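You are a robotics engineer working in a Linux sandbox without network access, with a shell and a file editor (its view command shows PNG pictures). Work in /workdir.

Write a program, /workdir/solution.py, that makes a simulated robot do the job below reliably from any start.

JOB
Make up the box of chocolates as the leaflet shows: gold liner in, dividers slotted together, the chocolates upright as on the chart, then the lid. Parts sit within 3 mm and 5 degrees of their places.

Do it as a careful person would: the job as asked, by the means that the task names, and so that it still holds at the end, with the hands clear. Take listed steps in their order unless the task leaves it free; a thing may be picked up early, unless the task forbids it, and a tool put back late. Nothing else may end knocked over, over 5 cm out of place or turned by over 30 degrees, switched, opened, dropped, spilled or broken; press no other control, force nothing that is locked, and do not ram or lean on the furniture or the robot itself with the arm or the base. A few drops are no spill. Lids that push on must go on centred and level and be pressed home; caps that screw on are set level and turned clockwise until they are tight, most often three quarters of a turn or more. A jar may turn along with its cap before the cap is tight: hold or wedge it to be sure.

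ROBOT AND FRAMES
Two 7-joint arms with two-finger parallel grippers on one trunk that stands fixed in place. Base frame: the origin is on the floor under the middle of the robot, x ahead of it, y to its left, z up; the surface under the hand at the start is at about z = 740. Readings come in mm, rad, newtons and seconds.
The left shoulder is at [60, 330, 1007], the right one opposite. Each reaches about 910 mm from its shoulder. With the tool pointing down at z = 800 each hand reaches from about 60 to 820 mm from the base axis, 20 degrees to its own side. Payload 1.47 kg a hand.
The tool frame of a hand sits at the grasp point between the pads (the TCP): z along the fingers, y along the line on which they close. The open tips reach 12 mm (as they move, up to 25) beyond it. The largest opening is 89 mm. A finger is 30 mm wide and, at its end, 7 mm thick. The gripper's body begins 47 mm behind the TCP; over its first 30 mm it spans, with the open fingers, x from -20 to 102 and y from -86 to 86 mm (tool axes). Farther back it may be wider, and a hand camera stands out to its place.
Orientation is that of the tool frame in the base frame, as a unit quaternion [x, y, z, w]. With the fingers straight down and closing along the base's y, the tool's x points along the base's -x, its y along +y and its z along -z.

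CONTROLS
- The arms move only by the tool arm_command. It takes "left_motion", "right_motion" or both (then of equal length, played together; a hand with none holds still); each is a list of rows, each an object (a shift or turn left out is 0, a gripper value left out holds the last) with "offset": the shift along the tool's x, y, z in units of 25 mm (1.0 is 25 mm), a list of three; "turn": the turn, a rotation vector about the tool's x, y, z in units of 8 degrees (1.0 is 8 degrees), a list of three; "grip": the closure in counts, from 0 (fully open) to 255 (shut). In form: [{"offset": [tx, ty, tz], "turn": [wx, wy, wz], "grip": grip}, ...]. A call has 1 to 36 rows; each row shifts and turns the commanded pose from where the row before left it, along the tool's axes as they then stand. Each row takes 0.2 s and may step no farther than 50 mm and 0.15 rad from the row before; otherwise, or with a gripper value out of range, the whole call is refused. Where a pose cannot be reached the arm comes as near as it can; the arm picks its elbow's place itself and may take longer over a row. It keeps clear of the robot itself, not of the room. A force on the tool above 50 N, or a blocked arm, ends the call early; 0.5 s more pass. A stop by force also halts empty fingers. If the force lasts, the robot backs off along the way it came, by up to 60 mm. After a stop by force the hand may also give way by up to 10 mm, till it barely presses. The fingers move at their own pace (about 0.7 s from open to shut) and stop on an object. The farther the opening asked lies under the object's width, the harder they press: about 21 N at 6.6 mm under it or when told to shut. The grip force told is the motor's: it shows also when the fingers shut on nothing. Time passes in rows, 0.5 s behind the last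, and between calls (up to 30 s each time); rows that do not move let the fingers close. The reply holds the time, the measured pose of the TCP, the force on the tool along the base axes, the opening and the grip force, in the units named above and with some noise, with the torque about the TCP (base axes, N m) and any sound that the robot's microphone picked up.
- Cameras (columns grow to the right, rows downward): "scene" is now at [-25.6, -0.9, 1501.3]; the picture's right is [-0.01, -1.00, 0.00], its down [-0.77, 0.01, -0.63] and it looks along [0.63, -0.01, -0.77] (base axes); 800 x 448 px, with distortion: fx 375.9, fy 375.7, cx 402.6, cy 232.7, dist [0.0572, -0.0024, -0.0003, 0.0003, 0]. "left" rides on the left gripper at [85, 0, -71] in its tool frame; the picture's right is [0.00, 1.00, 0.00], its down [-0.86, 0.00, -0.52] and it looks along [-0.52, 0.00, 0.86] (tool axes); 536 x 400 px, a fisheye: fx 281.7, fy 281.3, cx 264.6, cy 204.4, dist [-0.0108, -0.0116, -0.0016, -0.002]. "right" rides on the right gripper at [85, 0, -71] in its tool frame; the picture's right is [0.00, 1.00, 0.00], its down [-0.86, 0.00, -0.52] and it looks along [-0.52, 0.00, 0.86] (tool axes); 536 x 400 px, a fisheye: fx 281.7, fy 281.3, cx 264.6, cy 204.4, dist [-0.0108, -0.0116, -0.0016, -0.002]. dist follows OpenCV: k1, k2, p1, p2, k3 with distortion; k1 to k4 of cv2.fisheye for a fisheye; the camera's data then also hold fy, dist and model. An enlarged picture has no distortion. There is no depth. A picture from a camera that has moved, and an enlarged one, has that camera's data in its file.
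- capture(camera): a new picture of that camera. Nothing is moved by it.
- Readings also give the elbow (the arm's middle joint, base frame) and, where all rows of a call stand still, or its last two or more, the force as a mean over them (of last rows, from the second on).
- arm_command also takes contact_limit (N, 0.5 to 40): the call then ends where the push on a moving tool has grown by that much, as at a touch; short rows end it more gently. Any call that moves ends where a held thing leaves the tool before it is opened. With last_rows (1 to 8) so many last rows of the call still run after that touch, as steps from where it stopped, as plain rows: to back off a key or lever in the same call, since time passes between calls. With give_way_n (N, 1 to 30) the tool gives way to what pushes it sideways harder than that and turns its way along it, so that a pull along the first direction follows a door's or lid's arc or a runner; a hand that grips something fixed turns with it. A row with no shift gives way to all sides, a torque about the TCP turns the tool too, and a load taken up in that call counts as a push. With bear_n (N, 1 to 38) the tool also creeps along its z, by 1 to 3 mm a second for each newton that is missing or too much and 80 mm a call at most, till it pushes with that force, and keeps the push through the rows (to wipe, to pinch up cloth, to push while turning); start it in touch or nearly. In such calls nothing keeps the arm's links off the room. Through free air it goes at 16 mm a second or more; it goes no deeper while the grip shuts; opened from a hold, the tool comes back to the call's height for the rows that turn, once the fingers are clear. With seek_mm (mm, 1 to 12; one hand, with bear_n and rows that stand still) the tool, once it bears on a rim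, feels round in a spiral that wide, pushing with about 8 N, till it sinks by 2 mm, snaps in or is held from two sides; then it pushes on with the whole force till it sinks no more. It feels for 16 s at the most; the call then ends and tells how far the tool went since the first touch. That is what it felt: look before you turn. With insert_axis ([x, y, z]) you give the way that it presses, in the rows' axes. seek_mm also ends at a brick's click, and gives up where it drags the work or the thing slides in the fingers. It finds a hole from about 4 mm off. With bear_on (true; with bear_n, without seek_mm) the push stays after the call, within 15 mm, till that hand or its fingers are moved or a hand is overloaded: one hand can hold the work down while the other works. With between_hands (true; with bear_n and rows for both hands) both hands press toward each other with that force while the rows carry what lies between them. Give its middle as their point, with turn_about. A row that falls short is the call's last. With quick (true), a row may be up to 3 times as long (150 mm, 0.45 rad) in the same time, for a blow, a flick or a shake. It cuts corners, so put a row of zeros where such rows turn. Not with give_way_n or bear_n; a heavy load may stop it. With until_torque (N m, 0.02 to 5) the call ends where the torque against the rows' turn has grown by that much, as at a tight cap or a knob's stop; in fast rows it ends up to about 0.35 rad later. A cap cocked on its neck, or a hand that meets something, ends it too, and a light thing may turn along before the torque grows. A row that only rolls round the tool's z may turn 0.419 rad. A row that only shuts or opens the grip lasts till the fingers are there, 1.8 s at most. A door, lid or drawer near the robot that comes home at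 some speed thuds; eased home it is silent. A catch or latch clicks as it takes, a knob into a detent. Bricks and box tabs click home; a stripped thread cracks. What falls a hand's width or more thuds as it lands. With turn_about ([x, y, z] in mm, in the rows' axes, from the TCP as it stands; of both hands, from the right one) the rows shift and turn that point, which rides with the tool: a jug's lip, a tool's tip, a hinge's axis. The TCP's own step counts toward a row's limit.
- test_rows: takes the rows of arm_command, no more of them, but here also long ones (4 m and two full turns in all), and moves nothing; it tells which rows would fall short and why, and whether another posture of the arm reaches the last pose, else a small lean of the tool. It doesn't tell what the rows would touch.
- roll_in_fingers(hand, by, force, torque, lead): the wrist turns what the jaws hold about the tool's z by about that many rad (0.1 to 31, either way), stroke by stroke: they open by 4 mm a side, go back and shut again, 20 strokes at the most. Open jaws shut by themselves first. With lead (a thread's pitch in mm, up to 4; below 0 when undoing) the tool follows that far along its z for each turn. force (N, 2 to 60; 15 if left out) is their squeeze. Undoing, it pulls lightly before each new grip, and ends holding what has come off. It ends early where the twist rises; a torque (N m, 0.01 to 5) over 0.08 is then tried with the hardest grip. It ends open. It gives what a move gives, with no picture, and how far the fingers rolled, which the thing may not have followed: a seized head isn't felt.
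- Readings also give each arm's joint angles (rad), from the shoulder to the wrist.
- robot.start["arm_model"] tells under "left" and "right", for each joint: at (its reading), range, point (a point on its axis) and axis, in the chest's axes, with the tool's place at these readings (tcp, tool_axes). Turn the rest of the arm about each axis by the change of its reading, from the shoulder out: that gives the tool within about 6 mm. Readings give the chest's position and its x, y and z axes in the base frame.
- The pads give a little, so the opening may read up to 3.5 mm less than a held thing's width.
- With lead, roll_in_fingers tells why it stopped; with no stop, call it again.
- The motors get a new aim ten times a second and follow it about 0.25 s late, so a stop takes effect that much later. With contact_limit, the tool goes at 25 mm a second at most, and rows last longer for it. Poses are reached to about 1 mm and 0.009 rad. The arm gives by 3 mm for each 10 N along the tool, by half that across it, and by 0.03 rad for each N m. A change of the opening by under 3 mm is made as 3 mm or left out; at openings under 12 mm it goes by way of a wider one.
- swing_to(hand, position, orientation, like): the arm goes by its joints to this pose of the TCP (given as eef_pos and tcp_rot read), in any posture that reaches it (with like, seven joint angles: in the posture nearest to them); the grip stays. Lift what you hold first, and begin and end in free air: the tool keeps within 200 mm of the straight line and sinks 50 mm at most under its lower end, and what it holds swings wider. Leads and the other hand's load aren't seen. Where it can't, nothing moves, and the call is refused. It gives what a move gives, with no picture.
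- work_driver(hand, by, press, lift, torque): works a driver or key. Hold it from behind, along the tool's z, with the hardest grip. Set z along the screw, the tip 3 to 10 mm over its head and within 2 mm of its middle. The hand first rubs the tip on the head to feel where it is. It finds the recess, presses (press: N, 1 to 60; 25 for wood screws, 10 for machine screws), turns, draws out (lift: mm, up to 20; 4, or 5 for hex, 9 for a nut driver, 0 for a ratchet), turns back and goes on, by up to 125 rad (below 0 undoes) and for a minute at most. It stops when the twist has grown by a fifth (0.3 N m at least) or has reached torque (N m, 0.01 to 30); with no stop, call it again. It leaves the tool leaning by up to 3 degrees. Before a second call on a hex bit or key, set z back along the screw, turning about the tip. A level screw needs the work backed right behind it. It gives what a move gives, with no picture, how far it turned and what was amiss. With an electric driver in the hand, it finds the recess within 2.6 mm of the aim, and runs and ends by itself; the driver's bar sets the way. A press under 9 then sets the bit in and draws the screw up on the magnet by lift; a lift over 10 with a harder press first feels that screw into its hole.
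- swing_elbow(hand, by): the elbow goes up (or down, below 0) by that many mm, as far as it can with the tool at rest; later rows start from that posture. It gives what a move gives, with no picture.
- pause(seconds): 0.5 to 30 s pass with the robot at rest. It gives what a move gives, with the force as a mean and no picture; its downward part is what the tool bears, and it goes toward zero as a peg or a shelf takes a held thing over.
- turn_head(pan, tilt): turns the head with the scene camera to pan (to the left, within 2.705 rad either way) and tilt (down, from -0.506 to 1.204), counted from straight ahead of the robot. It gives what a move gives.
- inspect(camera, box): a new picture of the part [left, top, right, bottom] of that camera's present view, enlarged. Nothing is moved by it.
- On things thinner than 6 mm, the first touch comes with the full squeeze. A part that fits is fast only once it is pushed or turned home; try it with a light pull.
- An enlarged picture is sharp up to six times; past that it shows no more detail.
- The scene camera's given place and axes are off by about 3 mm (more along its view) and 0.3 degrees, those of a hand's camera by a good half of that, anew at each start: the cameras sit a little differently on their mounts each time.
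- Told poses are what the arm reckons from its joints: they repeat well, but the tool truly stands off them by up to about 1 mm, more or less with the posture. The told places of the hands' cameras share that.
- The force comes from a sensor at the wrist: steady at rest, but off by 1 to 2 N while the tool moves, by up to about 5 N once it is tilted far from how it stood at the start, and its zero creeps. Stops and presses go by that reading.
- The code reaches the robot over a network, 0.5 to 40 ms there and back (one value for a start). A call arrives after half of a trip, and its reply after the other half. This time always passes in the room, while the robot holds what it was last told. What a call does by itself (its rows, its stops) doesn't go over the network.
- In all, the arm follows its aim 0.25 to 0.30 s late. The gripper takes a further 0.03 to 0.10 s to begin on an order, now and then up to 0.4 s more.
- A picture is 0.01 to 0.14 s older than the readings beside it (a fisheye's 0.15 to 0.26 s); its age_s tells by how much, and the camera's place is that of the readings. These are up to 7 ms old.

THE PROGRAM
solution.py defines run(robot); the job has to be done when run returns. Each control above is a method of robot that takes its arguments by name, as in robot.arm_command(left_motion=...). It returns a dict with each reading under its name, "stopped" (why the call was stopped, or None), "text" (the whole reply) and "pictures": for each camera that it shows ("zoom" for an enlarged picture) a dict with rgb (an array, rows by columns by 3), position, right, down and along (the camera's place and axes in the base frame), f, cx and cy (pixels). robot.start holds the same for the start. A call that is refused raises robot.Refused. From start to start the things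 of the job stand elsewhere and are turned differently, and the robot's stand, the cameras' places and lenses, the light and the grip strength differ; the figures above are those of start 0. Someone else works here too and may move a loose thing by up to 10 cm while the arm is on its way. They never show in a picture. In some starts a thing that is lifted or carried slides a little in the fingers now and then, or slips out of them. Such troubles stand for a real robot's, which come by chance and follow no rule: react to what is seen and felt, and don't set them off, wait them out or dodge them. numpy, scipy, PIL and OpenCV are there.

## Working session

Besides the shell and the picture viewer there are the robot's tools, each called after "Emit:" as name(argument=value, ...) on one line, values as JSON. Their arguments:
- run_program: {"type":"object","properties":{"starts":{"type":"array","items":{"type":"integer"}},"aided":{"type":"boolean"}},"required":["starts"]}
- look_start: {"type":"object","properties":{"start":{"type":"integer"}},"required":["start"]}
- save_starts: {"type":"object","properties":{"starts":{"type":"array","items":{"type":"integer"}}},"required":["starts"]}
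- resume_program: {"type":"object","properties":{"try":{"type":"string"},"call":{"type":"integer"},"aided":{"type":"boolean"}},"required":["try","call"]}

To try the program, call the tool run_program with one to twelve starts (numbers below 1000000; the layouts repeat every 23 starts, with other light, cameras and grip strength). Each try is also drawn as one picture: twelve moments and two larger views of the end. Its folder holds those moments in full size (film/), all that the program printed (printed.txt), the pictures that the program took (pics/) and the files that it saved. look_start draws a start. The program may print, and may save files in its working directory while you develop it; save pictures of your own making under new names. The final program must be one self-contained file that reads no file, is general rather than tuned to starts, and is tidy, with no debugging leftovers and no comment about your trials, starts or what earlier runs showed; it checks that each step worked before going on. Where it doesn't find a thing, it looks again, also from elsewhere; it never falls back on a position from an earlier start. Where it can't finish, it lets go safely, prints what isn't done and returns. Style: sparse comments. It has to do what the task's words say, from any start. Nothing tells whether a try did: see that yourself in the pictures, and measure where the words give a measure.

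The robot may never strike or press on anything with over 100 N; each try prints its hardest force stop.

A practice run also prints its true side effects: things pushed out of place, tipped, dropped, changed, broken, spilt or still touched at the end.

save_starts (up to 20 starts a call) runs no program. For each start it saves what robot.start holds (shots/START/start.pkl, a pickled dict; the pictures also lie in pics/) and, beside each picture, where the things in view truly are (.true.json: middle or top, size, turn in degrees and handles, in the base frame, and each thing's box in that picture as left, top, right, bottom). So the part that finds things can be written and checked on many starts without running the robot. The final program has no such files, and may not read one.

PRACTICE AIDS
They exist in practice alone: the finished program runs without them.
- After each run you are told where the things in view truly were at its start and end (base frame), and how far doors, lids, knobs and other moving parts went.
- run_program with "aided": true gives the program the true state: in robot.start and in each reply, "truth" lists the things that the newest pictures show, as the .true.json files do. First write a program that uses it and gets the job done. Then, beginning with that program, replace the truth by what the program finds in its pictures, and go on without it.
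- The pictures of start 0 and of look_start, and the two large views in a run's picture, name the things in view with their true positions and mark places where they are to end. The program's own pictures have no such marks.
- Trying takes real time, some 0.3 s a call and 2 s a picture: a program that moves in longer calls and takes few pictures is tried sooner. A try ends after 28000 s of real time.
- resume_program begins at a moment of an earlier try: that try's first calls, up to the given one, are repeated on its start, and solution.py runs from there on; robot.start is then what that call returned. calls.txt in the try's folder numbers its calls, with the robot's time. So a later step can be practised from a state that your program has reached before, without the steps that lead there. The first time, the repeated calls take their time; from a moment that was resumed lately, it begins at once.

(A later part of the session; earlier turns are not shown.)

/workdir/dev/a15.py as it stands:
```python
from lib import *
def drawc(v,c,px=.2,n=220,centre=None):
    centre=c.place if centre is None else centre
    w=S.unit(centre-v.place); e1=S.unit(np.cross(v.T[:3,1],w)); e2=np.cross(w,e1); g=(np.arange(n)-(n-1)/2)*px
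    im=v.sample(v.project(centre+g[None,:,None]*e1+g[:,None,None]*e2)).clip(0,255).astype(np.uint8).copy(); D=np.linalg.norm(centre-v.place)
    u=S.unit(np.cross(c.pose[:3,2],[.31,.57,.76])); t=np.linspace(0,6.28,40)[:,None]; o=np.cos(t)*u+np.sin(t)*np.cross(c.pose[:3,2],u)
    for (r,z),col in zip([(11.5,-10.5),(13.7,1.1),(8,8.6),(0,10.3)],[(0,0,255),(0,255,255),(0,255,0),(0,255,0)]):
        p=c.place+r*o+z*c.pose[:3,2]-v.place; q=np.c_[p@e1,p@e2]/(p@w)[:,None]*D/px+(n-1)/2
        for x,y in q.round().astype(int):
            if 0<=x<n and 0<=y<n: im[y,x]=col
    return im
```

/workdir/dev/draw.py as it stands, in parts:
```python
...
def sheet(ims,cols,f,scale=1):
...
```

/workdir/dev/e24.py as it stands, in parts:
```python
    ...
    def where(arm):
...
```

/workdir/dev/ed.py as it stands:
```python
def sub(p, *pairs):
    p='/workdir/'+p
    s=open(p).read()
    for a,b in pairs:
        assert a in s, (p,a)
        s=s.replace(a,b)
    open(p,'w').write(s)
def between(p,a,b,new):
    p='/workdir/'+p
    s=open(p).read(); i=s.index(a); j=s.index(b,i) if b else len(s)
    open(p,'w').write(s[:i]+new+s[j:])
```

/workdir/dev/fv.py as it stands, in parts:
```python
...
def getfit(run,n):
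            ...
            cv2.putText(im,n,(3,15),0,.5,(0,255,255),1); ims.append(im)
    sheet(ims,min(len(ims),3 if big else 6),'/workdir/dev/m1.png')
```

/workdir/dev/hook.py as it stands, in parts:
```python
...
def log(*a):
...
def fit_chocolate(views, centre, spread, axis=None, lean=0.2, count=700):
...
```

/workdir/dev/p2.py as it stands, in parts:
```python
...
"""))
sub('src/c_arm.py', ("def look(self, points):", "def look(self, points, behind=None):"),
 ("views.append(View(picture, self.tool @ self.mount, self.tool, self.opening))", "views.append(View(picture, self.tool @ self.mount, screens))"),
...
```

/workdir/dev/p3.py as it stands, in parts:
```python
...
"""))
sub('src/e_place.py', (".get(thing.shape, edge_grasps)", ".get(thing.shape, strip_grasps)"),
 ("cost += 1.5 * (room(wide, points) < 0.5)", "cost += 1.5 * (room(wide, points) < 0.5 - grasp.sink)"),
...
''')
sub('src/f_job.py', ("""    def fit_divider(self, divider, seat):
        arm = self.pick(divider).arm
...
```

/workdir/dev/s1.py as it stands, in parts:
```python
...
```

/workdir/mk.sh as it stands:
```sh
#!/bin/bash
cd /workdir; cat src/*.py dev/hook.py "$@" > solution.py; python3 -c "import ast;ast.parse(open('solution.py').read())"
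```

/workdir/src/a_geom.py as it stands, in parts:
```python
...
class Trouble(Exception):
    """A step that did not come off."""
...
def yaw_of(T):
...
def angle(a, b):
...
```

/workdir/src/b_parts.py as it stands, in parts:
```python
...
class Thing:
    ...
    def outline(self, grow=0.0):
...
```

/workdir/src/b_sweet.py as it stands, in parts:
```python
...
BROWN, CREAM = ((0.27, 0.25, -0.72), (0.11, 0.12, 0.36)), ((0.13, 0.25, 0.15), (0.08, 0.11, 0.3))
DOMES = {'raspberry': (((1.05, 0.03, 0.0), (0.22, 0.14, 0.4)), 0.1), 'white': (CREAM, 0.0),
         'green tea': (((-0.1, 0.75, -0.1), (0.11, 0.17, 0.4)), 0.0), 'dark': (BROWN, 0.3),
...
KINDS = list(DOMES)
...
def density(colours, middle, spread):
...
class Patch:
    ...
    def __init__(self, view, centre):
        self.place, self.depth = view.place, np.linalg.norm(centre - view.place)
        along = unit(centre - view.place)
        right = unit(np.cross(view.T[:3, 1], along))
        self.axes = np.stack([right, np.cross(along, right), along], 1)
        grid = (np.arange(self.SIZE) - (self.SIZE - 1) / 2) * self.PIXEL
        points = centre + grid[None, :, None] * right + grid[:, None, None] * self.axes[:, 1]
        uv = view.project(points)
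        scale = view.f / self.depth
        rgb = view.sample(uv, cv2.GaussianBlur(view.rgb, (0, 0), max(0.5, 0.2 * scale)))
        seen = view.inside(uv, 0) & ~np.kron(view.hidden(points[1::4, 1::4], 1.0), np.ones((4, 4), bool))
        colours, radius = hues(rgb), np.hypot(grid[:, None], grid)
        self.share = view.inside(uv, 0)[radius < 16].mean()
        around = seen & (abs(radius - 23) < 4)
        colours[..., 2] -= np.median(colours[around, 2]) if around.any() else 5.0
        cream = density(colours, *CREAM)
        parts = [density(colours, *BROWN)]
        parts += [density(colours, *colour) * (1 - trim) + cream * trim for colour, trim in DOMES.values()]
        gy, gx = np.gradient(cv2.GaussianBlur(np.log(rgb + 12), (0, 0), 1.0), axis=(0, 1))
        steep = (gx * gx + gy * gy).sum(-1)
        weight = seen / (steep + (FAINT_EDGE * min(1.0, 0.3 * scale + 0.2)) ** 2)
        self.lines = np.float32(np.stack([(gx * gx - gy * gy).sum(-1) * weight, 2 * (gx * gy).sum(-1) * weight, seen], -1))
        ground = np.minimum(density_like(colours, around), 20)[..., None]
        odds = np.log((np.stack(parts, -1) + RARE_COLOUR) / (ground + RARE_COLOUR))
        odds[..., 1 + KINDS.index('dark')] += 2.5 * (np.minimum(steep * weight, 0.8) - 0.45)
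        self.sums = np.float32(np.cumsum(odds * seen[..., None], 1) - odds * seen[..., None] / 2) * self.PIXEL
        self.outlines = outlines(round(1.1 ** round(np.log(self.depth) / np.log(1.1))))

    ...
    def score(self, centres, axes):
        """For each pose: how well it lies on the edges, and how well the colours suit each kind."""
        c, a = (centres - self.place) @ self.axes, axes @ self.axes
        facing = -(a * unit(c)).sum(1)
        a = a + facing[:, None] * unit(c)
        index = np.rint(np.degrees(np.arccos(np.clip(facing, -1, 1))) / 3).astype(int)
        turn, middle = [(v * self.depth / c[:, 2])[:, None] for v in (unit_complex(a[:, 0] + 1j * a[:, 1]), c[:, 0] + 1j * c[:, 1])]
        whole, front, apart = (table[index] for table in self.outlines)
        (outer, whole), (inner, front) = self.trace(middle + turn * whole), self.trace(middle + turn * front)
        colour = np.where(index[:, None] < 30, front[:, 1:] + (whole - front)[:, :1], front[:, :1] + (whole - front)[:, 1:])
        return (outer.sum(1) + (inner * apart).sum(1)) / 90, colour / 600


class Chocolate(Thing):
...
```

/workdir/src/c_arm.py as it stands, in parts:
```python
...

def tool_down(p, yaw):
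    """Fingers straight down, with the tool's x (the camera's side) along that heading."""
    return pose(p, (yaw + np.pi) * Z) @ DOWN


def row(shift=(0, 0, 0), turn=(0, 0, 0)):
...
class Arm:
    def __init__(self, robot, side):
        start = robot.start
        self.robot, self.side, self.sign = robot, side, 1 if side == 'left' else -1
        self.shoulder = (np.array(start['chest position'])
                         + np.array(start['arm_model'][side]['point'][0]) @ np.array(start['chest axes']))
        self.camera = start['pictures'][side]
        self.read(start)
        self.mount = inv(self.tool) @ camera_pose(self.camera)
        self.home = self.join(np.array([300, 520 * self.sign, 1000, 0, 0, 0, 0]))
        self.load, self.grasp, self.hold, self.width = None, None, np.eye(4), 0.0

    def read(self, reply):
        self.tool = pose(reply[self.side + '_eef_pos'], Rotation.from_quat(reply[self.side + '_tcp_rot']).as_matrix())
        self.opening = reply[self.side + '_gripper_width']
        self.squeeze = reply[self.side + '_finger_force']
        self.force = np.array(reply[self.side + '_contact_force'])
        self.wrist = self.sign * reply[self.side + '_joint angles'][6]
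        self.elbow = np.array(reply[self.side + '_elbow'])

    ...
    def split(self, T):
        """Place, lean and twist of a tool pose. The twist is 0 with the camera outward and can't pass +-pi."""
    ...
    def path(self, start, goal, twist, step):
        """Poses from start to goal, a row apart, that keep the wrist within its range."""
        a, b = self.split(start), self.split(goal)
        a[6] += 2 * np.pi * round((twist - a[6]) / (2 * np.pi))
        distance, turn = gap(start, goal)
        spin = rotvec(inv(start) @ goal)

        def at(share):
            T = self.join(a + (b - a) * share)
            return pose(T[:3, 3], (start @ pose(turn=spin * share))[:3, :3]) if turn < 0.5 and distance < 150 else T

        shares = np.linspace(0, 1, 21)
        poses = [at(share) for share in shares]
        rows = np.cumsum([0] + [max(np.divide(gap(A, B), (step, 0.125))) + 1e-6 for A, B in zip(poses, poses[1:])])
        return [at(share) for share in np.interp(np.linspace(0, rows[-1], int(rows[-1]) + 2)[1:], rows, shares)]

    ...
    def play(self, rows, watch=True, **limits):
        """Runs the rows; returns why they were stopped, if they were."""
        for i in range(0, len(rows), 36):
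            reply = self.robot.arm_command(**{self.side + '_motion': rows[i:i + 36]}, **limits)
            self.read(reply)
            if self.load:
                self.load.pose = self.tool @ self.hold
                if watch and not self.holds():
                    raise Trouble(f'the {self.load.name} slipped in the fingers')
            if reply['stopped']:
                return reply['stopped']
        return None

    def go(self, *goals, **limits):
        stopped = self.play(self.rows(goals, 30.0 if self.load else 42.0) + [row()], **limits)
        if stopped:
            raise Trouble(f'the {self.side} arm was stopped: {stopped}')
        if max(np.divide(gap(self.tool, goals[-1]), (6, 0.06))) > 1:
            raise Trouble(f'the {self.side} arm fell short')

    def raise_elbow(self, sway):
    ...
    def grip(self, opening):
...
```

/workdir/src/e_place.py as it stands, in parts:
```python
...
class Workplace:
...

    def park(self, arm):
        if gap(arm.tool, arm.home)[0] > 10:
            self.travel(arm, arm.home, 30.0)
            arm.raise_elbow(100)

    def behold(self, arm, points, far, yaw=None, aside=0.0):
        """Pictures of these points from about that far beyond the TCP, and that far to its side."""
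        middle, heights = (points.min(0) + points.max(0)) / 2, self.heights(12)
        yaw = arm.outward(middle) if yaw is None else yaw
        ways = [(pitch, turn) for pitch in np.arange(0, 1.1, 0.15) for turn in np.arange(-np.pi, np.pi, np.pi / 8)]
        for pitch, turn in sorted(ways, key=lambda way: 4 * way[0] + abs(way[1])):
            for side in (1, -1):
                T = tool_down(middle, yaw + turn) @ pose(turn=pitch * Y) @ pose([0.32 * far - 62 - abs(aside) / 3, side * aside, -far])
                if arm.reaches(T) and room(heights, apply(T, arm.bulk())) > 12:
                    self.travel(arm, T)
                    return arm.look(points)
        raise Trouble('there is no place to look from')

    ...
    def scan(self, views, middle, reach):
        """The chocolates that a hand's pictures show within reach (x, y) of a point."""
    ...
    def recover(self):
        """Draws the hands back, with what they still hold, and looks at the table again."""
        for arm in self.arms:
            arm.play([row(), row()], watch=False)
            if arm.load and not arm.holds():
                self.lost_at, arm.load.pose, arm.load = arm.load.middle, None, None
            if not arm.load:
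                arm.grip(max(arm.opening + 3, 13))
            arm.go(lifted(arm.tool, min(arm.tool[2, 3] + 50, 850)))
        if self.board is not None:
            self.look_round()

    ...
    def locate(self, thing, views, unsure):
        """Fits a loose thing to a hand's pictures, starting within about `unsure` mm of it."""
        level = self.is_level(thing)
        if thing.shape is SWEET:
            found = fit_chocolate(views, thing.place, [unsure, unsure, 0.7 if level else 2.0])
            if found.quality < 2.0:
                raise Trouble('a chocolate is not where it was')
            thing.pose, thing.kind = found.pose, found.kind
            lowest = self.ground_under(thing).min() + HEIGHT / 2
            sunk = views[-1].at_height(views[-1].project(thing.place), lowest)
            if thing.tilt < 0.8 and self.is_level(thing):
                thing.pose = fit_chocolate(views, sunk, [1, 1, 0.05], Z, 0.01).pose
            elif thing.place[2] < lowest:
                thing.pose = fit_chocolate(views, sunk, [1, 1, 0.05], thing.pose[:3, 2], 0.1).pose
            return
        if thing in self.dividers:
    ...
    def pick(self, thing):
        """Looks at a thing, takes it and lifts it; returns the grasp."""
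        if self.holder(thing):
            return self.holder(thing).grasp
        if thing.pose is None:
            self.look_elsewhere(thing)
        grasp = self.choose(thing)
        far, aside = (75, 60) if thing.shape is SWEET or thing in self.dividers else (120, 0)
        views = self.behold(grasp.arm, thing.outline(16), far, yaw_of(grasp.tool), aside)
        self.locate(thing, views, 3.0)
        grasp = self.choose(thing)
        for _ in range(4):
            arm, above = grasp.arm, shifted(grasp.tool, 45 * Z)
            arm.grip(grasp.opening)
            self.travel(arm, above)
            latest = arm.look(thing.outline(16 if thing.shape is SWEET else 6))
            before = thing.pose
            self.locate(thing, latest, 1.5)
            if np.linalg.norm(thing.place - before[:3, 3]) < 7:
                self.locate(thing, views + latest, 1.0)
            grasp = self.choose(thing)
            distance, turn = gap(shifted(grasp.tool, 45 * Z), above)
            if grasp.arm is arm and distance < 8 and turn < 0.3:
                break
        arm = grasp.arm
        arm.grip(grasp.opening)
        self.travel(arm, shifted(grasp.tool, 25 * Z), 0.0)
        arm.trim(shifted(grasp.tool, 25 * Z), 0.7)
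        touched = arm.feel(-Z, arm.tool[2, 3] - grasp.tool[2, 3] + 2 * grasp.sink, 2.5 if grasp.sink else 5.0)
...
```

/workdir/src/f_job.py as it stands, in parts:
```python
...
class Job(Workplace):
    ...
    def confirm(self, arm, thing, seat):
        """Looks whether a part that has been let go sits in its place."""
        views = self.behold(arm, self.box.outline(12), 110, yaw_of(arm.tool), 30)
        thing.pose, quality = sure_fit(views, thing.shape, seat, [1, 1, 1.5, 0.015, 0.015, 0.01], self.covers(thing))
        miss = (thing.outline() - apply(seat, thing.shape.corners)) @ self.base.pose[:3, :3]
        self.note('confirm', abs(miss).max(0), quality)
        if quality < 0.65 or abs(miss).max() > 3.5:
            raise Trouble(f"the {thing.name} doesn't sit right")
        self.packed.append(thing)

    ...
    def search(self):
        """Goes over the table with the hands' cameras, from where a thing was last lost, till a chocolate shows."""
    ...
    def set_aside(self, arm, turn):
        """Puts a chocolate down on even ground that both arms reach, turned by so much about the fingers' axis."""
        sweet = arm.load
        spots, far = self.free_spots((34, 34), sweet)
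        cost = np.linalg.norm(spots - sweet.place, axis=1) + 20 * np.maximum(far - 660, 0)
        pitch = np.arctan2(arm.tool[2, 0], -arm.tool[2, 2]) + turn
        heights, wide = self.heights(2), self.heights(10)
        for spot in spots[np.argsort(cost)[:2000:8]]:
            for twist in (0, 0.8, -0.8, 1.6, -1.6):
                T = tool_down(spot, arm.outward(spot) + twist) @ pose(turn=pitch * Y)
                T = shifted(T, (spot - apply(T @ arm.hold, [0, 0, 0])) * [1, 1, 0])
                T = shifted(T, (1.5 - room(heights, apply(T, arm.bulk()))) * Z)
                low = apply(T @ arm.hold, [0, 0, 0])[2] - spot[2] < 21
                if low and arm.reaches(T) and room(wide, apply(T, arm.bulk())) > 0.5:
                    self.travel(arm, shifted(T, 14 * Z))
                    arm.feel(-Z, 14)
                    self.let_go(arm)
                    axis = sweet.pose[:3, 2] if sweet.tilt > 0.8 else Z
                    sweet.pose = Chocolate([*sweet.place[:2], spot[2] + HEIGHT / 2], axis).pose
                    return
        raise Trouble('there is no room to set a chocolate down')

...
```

```bash
cd /workdir; cat runs/038*/log.txt | cut -c1-330
```

```text
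   17 pitched 420 220 0.0 136.7 [1.126, 0.15, -0.85, 3.147, -0.066, -1.206, 0.113]
   21 back [-0.267, 0.319, 0.646, 1.888, -0.147, 1.496, 0.134]
   25 pitched 450 200 0.1 167.71 [0.503, 0.141, -0.033, 3.033, 0.239, -1.129, 0.012]
   29 back [-0.606, 0.487, 1.07, 1.871, -0.326, 1.552, 0.297]
   33 pitched 430 180 -0.1 156.21 [-0.415, -0.614, 0.944, 2.906, 2.663, 0.588, -2.314]
   37 back [-0.51, 0.415, 0.937, 1.878, -0.257, 1.525, 0.237]
   41 pitched 500 150 0.2 228.49 [-1.489, -0.494, 2.012, 2.836, 0.134, -0.908, 0.487]
   44 back [-0.407, 0.368, 0.81, 1.88, -0.204, 1.517, 0.183]
   48 pitched 480 100 -0.25 234.13 [-0.26, -0.124, 0.702, 2.608, 2.517, 0.559, -2.662]
   52 back [-0.358, 0.342, 0.752, 1.887, -0.185, 1.506, 0.168]
   56 pitched 420 220 0.03 136.46 [1.227, 0.154, -0.887, 3.149, 0.017, -1.196, 0.138]
   60 back [3.06, -0.932, -2.36, 1.274, 2.681, -1.651, -2.756]
   61 the left arm fell short [3.06, -0.932, -2.358, 1.274, 2.679, -1.651, -2.756] None ['stopped', 'text', 'time_s', 'left_eef_pos', 'left_tcp_rot', 'left_contact_force', 'left_torque', 'left_gripper_width', 'left_finger_force', 'left_joint angles', 'left_elbow', 'left hand out of reach, approached as far as the arm can', 'righ
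right_tcp_rot: [0.945, -0.327, 0.001, 0.001]
right_contact_force: [0.1, 0.2, 0.4]
right_torque: [-0.02, 0.02, 0.0]
right_gripper_width: 88.8
right_finger_force: 0.0
right_joint angles: [-0.853, -0.602, 0.15, 2.48, 0.087, 1.255, -0.091]
right_elbow: [-15.1, -232.0, 1278.0]
left joints allow a turn about the tool's z of: [0.175, -5.76]
chest position: [0.1, 0.1, 1007.0]
chest axes: [[1.0, 0.0, 0.0], [0.0, 1.0, 0.0], [0.0, 0.0, 1.0]]
head pan, tilt: [0.164, 0.855]
   66 swing 5.5 [-0.648, -0.592, -0.019, 2.477, -0.009, 1.257, 0.01] (np.float64(0.331662479035564), np.float64(0.0036130276913698216)) None
   73 pitched 420 220 0.0 136.39 [1.401, 0.243, -1.152, 3.145, -0.14, -1.227, 0.236]
   76 back [3.056, -0.932, -2.354, 1.274, 2.679, -1.649, -2.754]
   77 the right arm fell short [3.056, -0.932, -2.353, 1.274, 2.677, -1.649, -2.754] None ['stopped', 'text', 'time_s', 'left_eef_pos', 'left_tcp_rot', 'left_contact_force', 'left_torque', 'left_gripper_width', 'left_finger_force', 'left_joint angles', 'left_elbow', 'right_eef_pos', 'right_tcp_rot', 'right_contact_force', 'right
right_finger_force: 0.0
right_joint angles: [3.056, -0.932, -2.353, 1.274, 2.677, -1.649, -2.754]
right_elbow: [320.0, -315.1, 1151.9]
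right hand out of reach, approached as far as the arm can: row 1 (row 1: joint 1, 6 at its end (1 is at the shoulder); short by 26.0 mm and 0.122 rad)
right joints allow a turn about the tool's z of: [5.76, -0.175]
chest position: [0.1, 0.1, 1007.0]
chest axes: [[1.0, 0.0, 0.0], [0.0, 1.0, 0.0], [0.0, 0.0, 1.0]]
head pan, tilt: [0.164, 0.855]
   83 swing 5.6 [-0.654, -0.592, -0.01, 2.48, -0.009, 1.253, 0.01] (np.float64(0.46904157598234053), np.float64(0.003772681900826974)) None
   88 pitched 450 200 0.1 166.59 [2.037, -0.559, -1.752, 3.044, 0.12, -1.103, -0.614]
   92 back [-0.113, 0.297, 0.475, 1.88, -0.105, 1.499, 0.093]
   96 pitched 430 180 -0.1 155.76 [0.363, 0.127, 0.195, 3.068, 0.279, -1.15, -0.01]
   99 back [-0.236, 0.316, 0.614, 1.883, -0.145, 1.497, 0.127]
  103 pitched 500 150 0.2 228.24 [-0.099, -0.126, 0.445, 2.616, 2.63, 0.51, -2.744]
  107 back [-0.169, 0.3, 0.538, 1.887, -0.124, 1.494, 0.113]
  111 pitched 480 100 -0.25 232.12 [-1.145, -0.915, 1.686, 2.819, -0.227, -0.841, 1.1]
  114 back [0.375, 0.265, -0.066, 1.883, 0.016, 1.492, -0.016]
  118 pitched 420 220 0.03 137.08 [0.281, 0.101, -0.04, 3.145, -0.084, -1.203, -0.003]
  122 back [0.473, 0.267, -0.168, 1.888, 0.03, 1.489, -0.028]
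  125 end, real 50 s
```

```bash
cd /workdir/dev; cat > p1.py <<'E'
from ed import *
sub('src/c_arm.py',
("""        self.load, self.grasp, self.hold, self.width = None, None, np.eye(4), 0.0
""","""        self.load, self.grasp, self.hold, self.width = None, None, np.eye(4), 0.0
        self.cramped = False
"""),
("""        self.wrist = self.sign * reply[self.side + '_joint angles'][6]
""","""        self.joints = reply[self.side + '_joint angles']
        self.wrist = self.sign * self.joints[6]
"""),
("""        a[6] += 2 * np.pi * round((twist - a[6]) / (2 * np.pi))
""","""        if abs(a[6]) > 2.4:
            a[6] += 2 * np.pi * round((twist - a[6]) / (2 * np.pi))
"""),
("""            if reply['stopped']:
                return reply['stopped']
        return None
""","""            if reply['stopped'] or any('out of reach' in key for key in reply):
                break
        return reply['stopped']
"""),
("""30.0 if self.load else 42.0) + [row()], **limits)""","""30.0 if self.load else 42.0) + [row()] * 3, **limits)"""),
("""            raise Trouble(f'the {self.side} arm fell short')
""","""            self.cramped = True
            raise Trouble(f'the {self.side} arm fell short')

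    def unwind(self):
        \"\"\"After leaning far out the wrist may come back turned over, which brings joints to their ends.\"\"\"
        if self.cramped or (abs(self.joints[4]) > 1.6 and self.joints[5] < 0):
            for _ in range(int((960 - self.tool[2, 3]) / 30)):
                self.play([row(30 * self.tool[2, :3])])
            self.cramped = False
            self.read(self.robot.swing_to(hand=self.side, position=self.home[:3, 3].tolist(), like=HOME_POSTURE,
                                          orientation=Rotation.from_matrix(self.home[:3, :3]).as_quat().tolist()))
            self.play([row()])
"""),
("""def tool_down(p, yaw):""","""HOME_POSTURE = [-0.67, -0.6, 0, 2.47, 0, 1.25, 0]


def tool_down(p, yaw):"""))
sub('src/e_place.py',
("""        middle, heights = (points.min(0) + points.max(0)) / 2, self.heights(12)
""","""        arm.unwind()
        middle, heights = (points.min(0) + points.max(0)) / 2, self.heights(12)
"""),
("""                arm.grip(max(arm.opening + 3, 13))
""","""                arm.grip(max(arm.opening + 3, 13))
            arm.unwind()
"""),
("""    def park(self, arm):
""","""    def park(self, arm):
        arm.unwind()
"""),
("""            if found.quality < 2.0:
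                raise Trouble('a chocolate is not where it was')
""","""            if found.quality < 2.6:
                found = max([found] + self.scan(views, thing.place, (15, 15)), key=lambda sweet: sweet.quality)
            if found.quality < 2.0:
                raise Trouble('a chocolate is not where it was')
"""),
("""        views = self.behold(grasp.arm, thing.outline(16), far, yaw_of(grasp.tool), aside)
""","""        views = self.behold(grasp.arm, thing.outline(24), far, yaw_of(grasp.tool), aside)
"""),
("""            if np.linalg.norm(thing.place - before[:3, 3]) < 7:
                self.locate(thing, views + latest, 1.0)
""","""            views = latest + views * bool(np.linalg.norm(thing.place - before[:3, 3]) < 7)
            if aside and thing not in self.racked and len(views) > len(latest):
                self.locate(thing, views, 1.0)
"""))
sub('src/f_job.py',
("""        views = self.behold(arm, self.box.outline(12), 110, yaw_of(arm.tool), 30)
""","""        views = self.behold(arm, thing.outline(16), 110, yaw_of(arm.tool), 60 if thing in self.dividers else 30)
"""),
("""np.arctan2(arm.tool[2, 0], -arm.tool[2, 2]) + turn""","""np.arctan2(arm.grasp.tool[2, 0], -arm.grasp.tool[2, 2]) + turn"""))
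sub('src/b_sweet.py',
("""DOMES = {""","""GLARE = ((0.13, 0.11, -0.25), (0.07, 0.07, 0.3))
DOMES = {"""),
("""        parts = [density(colours, *BROWN)]
""","""        brown = density(colours, *BROWN)
        parts = [brown, 0.75 * brown + 0.25 * density(colours, *GLARE)]
"""),
("""odds[..., 1 + KINDS.index('dark')]""","""odds[..., 2 + KINDS.index('dark')]"""),
("""np.where(index[:, None] < 30, front[:, 1:] + (whole - front)[:, :1], front[:, :1] + (whole - front)[:, 1:])""",
"""np.where(index[:, None] < 30, front[:, 2:] + (whole - front)[:, :1], front[:, 1:2] + (whole - front)[:, 2:])"""))
E
python3 p1.py && cd .. && ./mk.sh && cat dev/lib.py dev/t1.py | head -60
```

```text
import sys; sys.path.insert(0,'/workdir/dev')
import glob,types,time,pickle,json,os
from util import *; from draw import *
S=types.ModuleType('S'); exec(compile(''.join(open(f).read() for f in sorted(glob.glob('/workdir/src/*.py'))),'S','exec'),S.__dict__)
np.set_printoptions(precision=2,suppress=True,linewidth=220)
def vload(d):
    v=S.View.__new__(S.View); v.__dict__.update(d); v.rgb=d['rgb'].astype(np.float32); v.size=np.array(v.rgb.shape[1::-1])
    v.screens=[(S.Shape(b),p) for b,p in d['screens']] if 'screens' in d else [] if d.get('tool') is None else [(S.gripper(d['opening']),d['tool'])]
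    return v
def data(run,name='data'):
    return pickle.load(open(glob.glob(f'/workdir/runs/{run}*/{name}.pkl')[0],'rb'))
def show(T):
    return '%s %s' % (np.round(T[:3, 3], 2), np.round(np.degrees(S.rotvec(T)), 2))
def truth(layout):
    seen={}
    for f in glob.glob(f'/workdir/shots/{layout%23}/pics/*.true.json'):
        for t in json.load(open(f))['things']: seen[(t['name'],tuple(t['centre']))]=t
    return [seen[k] for k in sorted(seen)]
RUNS=sorted(glob.glob('/workdir/runs/01[123]*/data.pkl'),key=lambda f:int(f.split('start')[1].split('/')[0])%23)
from fv import *
import re
for run,k in (('035_start104',0),('035_start117',0),('035_start113',0),('035_start113',5)):
    L=open(f'/workdir/runs/{run}/log.txt').read().split('\n')
    i=[i for i,l in enumerate(L) if 'fit #' in l and 'take_stock' in l][k]
    n=int(re.search(r'#(\d+)',L[i]).group(1))
    d=getfit(run,n); T=getfit(run,n-1)['result'][0]
    print(run,n)
    for j,(kind,c) in enumerate(S.CELLS):
        c=S.apply(T,c)
        a=S.fit_chocolate(d['views'],c,[3,3,.05],S.Z,.01); b=S.fit_chocolate(d['views'],c,[3,3,1])
        print(j,kind,'|',a.kind,(a.place-c)[:2],'%.2f'%a.quality,'|',b.kind,b.place-c,'%.0f %.2f'%(np.degrees(b.tilt),b.quality))
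```

```bash
cd /workdir/dev; cat > t2.py <<'E'
from fv import *
import re
from multiprocessing import Pool
def one(a):
    run,n=a; d=getfit(run,n)
    r=S.fit_chocolate(d['views'],d['T'],d['spread'],d['axis'],d['lean'])
    T,q=d['result']
    return run,n,np.degrees(S.angle(T[:3,2],S.Z)),q,r.kind,np.degrees(r.tilt),r.quality,np.linalg.norm(r.place-T[:3,3])
jobs=[]
for run in ('036_start122','036_start117','036_start118','036_start120','036_start109'):
    for l in open(f'/workdir/runs/{run}/log.txt'):
        m=re.search(r'fit #(\d+) locate .* tilt',l)
        if m and getfit(run,m.group(1))['axis'] is None: jobs.append((run,m.group(1)))
print(len(jobs))
with Pool(8) as p:
    for r in p.map(one,jobs):
        if abs(r[2]-r[5])>25 or r[7]>2.5 or r[6]<2.6: print(r[0],r[1],'old tilt %.0f q %.2f | %s tilt %.0f q %.2f d %.1f'%r[2:])
E
nproc; OMP_NUM_THREADS=1 python3 t2.py
```

```text
2
273
036_start122 62 old tilt 24 q 2.21 | None tilt 179 q 2.82 d 1.5
036_start122 68 old tilt 21 q 1.48 | None tilt 128 q 1.83 d 2.0
036_start122 80 old tilt 18 q 3.47 | None tilt 165 q 4.34 d 3.0
036_start122 84 old tilt 23 q 2.11 | None tilt 178 q 2.72 d 1.3
036_start122 86 old tilt 25 q 1.68 | None tilt 178 q 2.68 d 0.9
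036_start122 93 old tilt 22 q 1.58 | None tilt 135 q 1.90 d 2.3
036_start122 107 old tilt 51 q 3.68 | None tilt 178 q 4.59 d 1.6
036_start117 93 old tilt 2 q 3.82 | raspberry tilt 7 q 3.83 d 2.8
036_start118 62 old tilt 8 q 2.47 | raspberry tilt 8 q 2.56 d 1.0
036_start118 80 old tilt 35 q 4.92 | gold foil tilt 1 q 4.87 d 0.7
036_start118 113 old tilt 36 q 2.49 | raspberry tilt 4 q 2.49 d 0.6
036_start120 50 old tilt 14 q 3.63 | None tilt 156 q 3.96 d 0.6
036_start109 92 old tilt 14 q 2.17 | raspberry tilt 14 q 2.21 d 0.8
036_start109 139 old tilt 4 q 2.46 | white tilt 5 q 2.47 d 0.1
036_start109 161 old tilt 51 q 1.88 | dark tilt 40 q 1.95 d 3.0
036_start109 165 old tilt 50 q 1.74 | dark tilt 13 q 1.72 d 1.1
036_start109 169 old tilt 39 q 2.39 | dark tilt 44 q 2.39 d 0.5
```

```bash
cd /workdir/dev; cat > f3.py <<'E'
from fv import *
ims=[]
for a in sys.argv[1:]:
    run,n=a.split(':'); d=getfit(run,n); T=d['result'][0]
    for v in d['views']:
        im=drawc(v,S.Chocolate(T[:3,3],T[:3,2]),.25,240); cv2.putText(im,a[-10:],(3,15),0,.5,(0,255,255),1); ims.append(im)
sheet(ims,min(6,len(ims)),'/workdir/dev/m1.png')
E
python3 f3.py 036_start118:62 036_start118:113 036_start109:92 036_start109:139 036_start109:161 036_start120:50
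```

```text
(no output)
```

View /workdir/dev/m1.png

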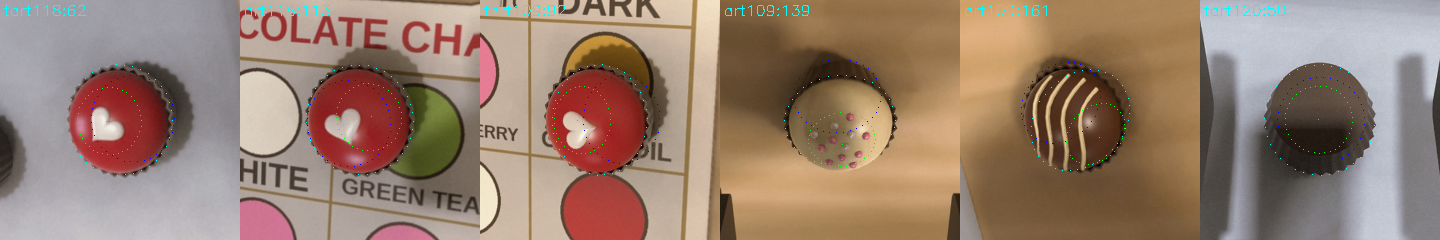

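```bash
cd /workdir/dev; python3 - <<'E'
from ed import *
sub('src/b_sweet.py',("((1.05, 0.03, 0.0), (0.22, 0.14, 0.4))","((1.15, 0.03, 0.0), (0.27, 0.14, 0.4))"))
E
cat s4.py | head -40; OMP_NUM_THREADS=1 timeout 560 python3 s4.py 2>&1 | cut -c1-200 | tail -30
```

```text
from s1 import *
res=[]
for i in (map(int,sys.argv[1:]) if sys.argv[1:] else range(23)):
    t0=time.time(); sv=SV(i); tr=truth(i); B=sv.find_board()
    sh=min(t['centre'] for t in tr if t['name'].startswith('short')); true=S.pose([sh[0]+115,sh[1]+260,740])
    for v in sv.views: v.T=true@S.inv(B)@v.T
    sv=S.Survey(sv.views); sv.furnish(true)
    things=[S.Thing(s,sv.find(s)) for s in (S.BOX,S.LINER,S.LID)]+[S.Thing(S.RACK,sv.find_rack())]
    things+=[S.Thing(S.LONG if k>1 else S.SHORT,things[3].pose@S.pose(30*k*S.Y)) for k in range(-1,4)]
    fs=sv.find_chocolates(things)
    ch=[t for t in tr if 'choc' in t['name']]; d=np.array([[np.linalg.norm((f.place-t['centre'])[:2]) for f in fs] for t in ch])
    e=lambda th,n: (th.middle-min(t['centre'] for t in tr if t['name'].startswith(n))).round()
    print(i,np.round(sv.dev[0],2),(sv.dev[1]-true[:3,3]).round()[:2],round(sv.dev[2],2),'box',e(things[0],'red'),'liner',e(things[1],'gold l'),'short',e(things[4],'short'),len(fs),'qmin %.1f'%fs[-1].quality,'d',np.sort(d.min(1))[-3:].round(),round(time.time()-t0,1),flush=True)
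    H=np.maximum.reduce([sv.clutter(things+fs)]+[t.top() for t in things+fs])
    res.append(cv2.applyColorMap(np.uint8(np.clip((H-735)*4,0,255))[::-1,::-1],cv2.COLORMAP_TURBO)[...,::-1])
sheet(res,6,'m1.png',.45)
Traceback (most recent call last):
  File "/workdir/dev/s4.py", line 13, in <module>
    print(i,np.round(sv.dev[0],2),(sv.dev[1]-true[:3,3]).round()[:2],round(sv.dev[2],2),'box',e(things[0],'red'),'liner',e(things[1],'gold l'),'short',e(things[4],'short'),len(fs),'qmin %.1f'%fs[-1].q
                     ^^^^^^
AttributeError: 'Survey' object has no attribute 'dev'
```

```bash
cd /workdir/dev; sed -i "s/print(i,np.round(sv.dev\[0\],2),(sv.dev\[1\]-true\[:3,3\]).round()\[:2\],round(sv.dev\[2\],2),/print(i,/; s/'qmin %.1f'%fs\[-1\].quality,//" s4.py; OMP_NUM_THREADS=1 timeout 560 python3 s4.py 2>&1 | cut -c1-200 | tail -30
```

```text
0 box [-1. -0. -1.] liner [1. 0. 0.] short [-1. -3. -0.] 12 d [2. 2. 4.] 5.6
1 box [ 0. -0. -0.] liner [1. 1. 0.] short [-1. -2. -0.] 12 d [1. 2. 3.] 5.8
2 box [-1. -1. -0.] liner [1. 1. 1.] short [ 1. -5. -0.] 12 d [1. 2. 2.] 6.5
3 box [-3. 10. -0.] liner [-8.  2. -0.] short [-2. 11. -0.] 12 d [ 6.  7. 13.] 5.7
4 box [-0. -0.  1.] liner [1. 1. 1.] short [ 2. -5. -0.] 12 d [1. 1. 7.] 6.1
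5 box [ 0. -0.  0.] liner [1. 0. 0.] short [-1.  3. -0.] 12 d [1. 1. 3.] 6.0
6 box [-0.  0.  0.] liner [1. 1. 0.] short [-1. -2. -0.] 12 d [1. 3. 3.] 5.2
7 box [-0.  0.  1.] liner [1. 1. 1.] short [-1. -3. -0.] 12 d [1. 1. 2.] 5.1
8 box [ 0. -0.  1.] liner [1. 0. 0.] short [ 1. -2. -0.] 12 d [2. 3. 6.] 5.6
9 box [0. 0. 0.] liner [1. 1. 1.] short [ 1. -4. -0.] 12 d [1. 3. 3.] 5.5
10 box [-0. -0.  1.] liner [1. 1. 1.] short [ 2. -2. -0.] 12 d [1. 2. 2.] 5.3
11 box [ 0. -0.  0.] liner [1. 1. 1.] short [-1. -1. -0.] 12 d [1. 1. 4.] 5.1
12 box [-1.  0. -0.] liner [0. 1. 1.] short [ 2. -4. -0.] 12 d [1. 1. 4.] 5.2
13 box [0. 0. 0.] liner [1. 1. 0.] short [-1. -2. -0.] 12 d [2. 2. 3.] 4.5
14 box [-1. -1.  0.] liner [1. 1. 1.] short [-1. -5. -0.] 12 d [2. 3. 3.] 5.2
15 box [ 0. -0. -1.] liner [1. 1. 1.] short [ 2. -2. -0.] 12 d [1. 2. 3.] 5.5
16 box [-0.  0.  1.] liner [1. 1. 0.] short [-1. -4. -0.] 12 d [1. 3. 4.] 5.3
17 box [-0. -1.  0.] liner [1. 0. 1.] short [-1. -2. -0.] 12 d [1. 1. 3.] 5.7
18 box [-1. -1.  0.] liner [0. 1. 1.] short [-1. -6. -0.] 12 d [2. 3. 4.] 5.4
19 box [-1. -0. -0.] liner [ 2.  1. -1.] short [ 1. -3. -0.] 12 d [1. 1. 1.] 6.0
20 box [-1.  0. -0.] liner [1. 1. 0.] short [ 2. -5. -0.] 12 d [2. 2. 4.] 5.4
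21 box [-1. -2.  0.] liner [-6. -1. -1.] short [-3. -1. -0.] 12 d [ 2.  6. 10.] 5.4
22 box [ 0. -0.  1.] liner [1. 0. 0.] short [-1. -4. -0.] 12 d [1. 2. 4.] 5.1
```

```bash
cd /workdir; ./mk.sh && echo built
```

```text
built
```

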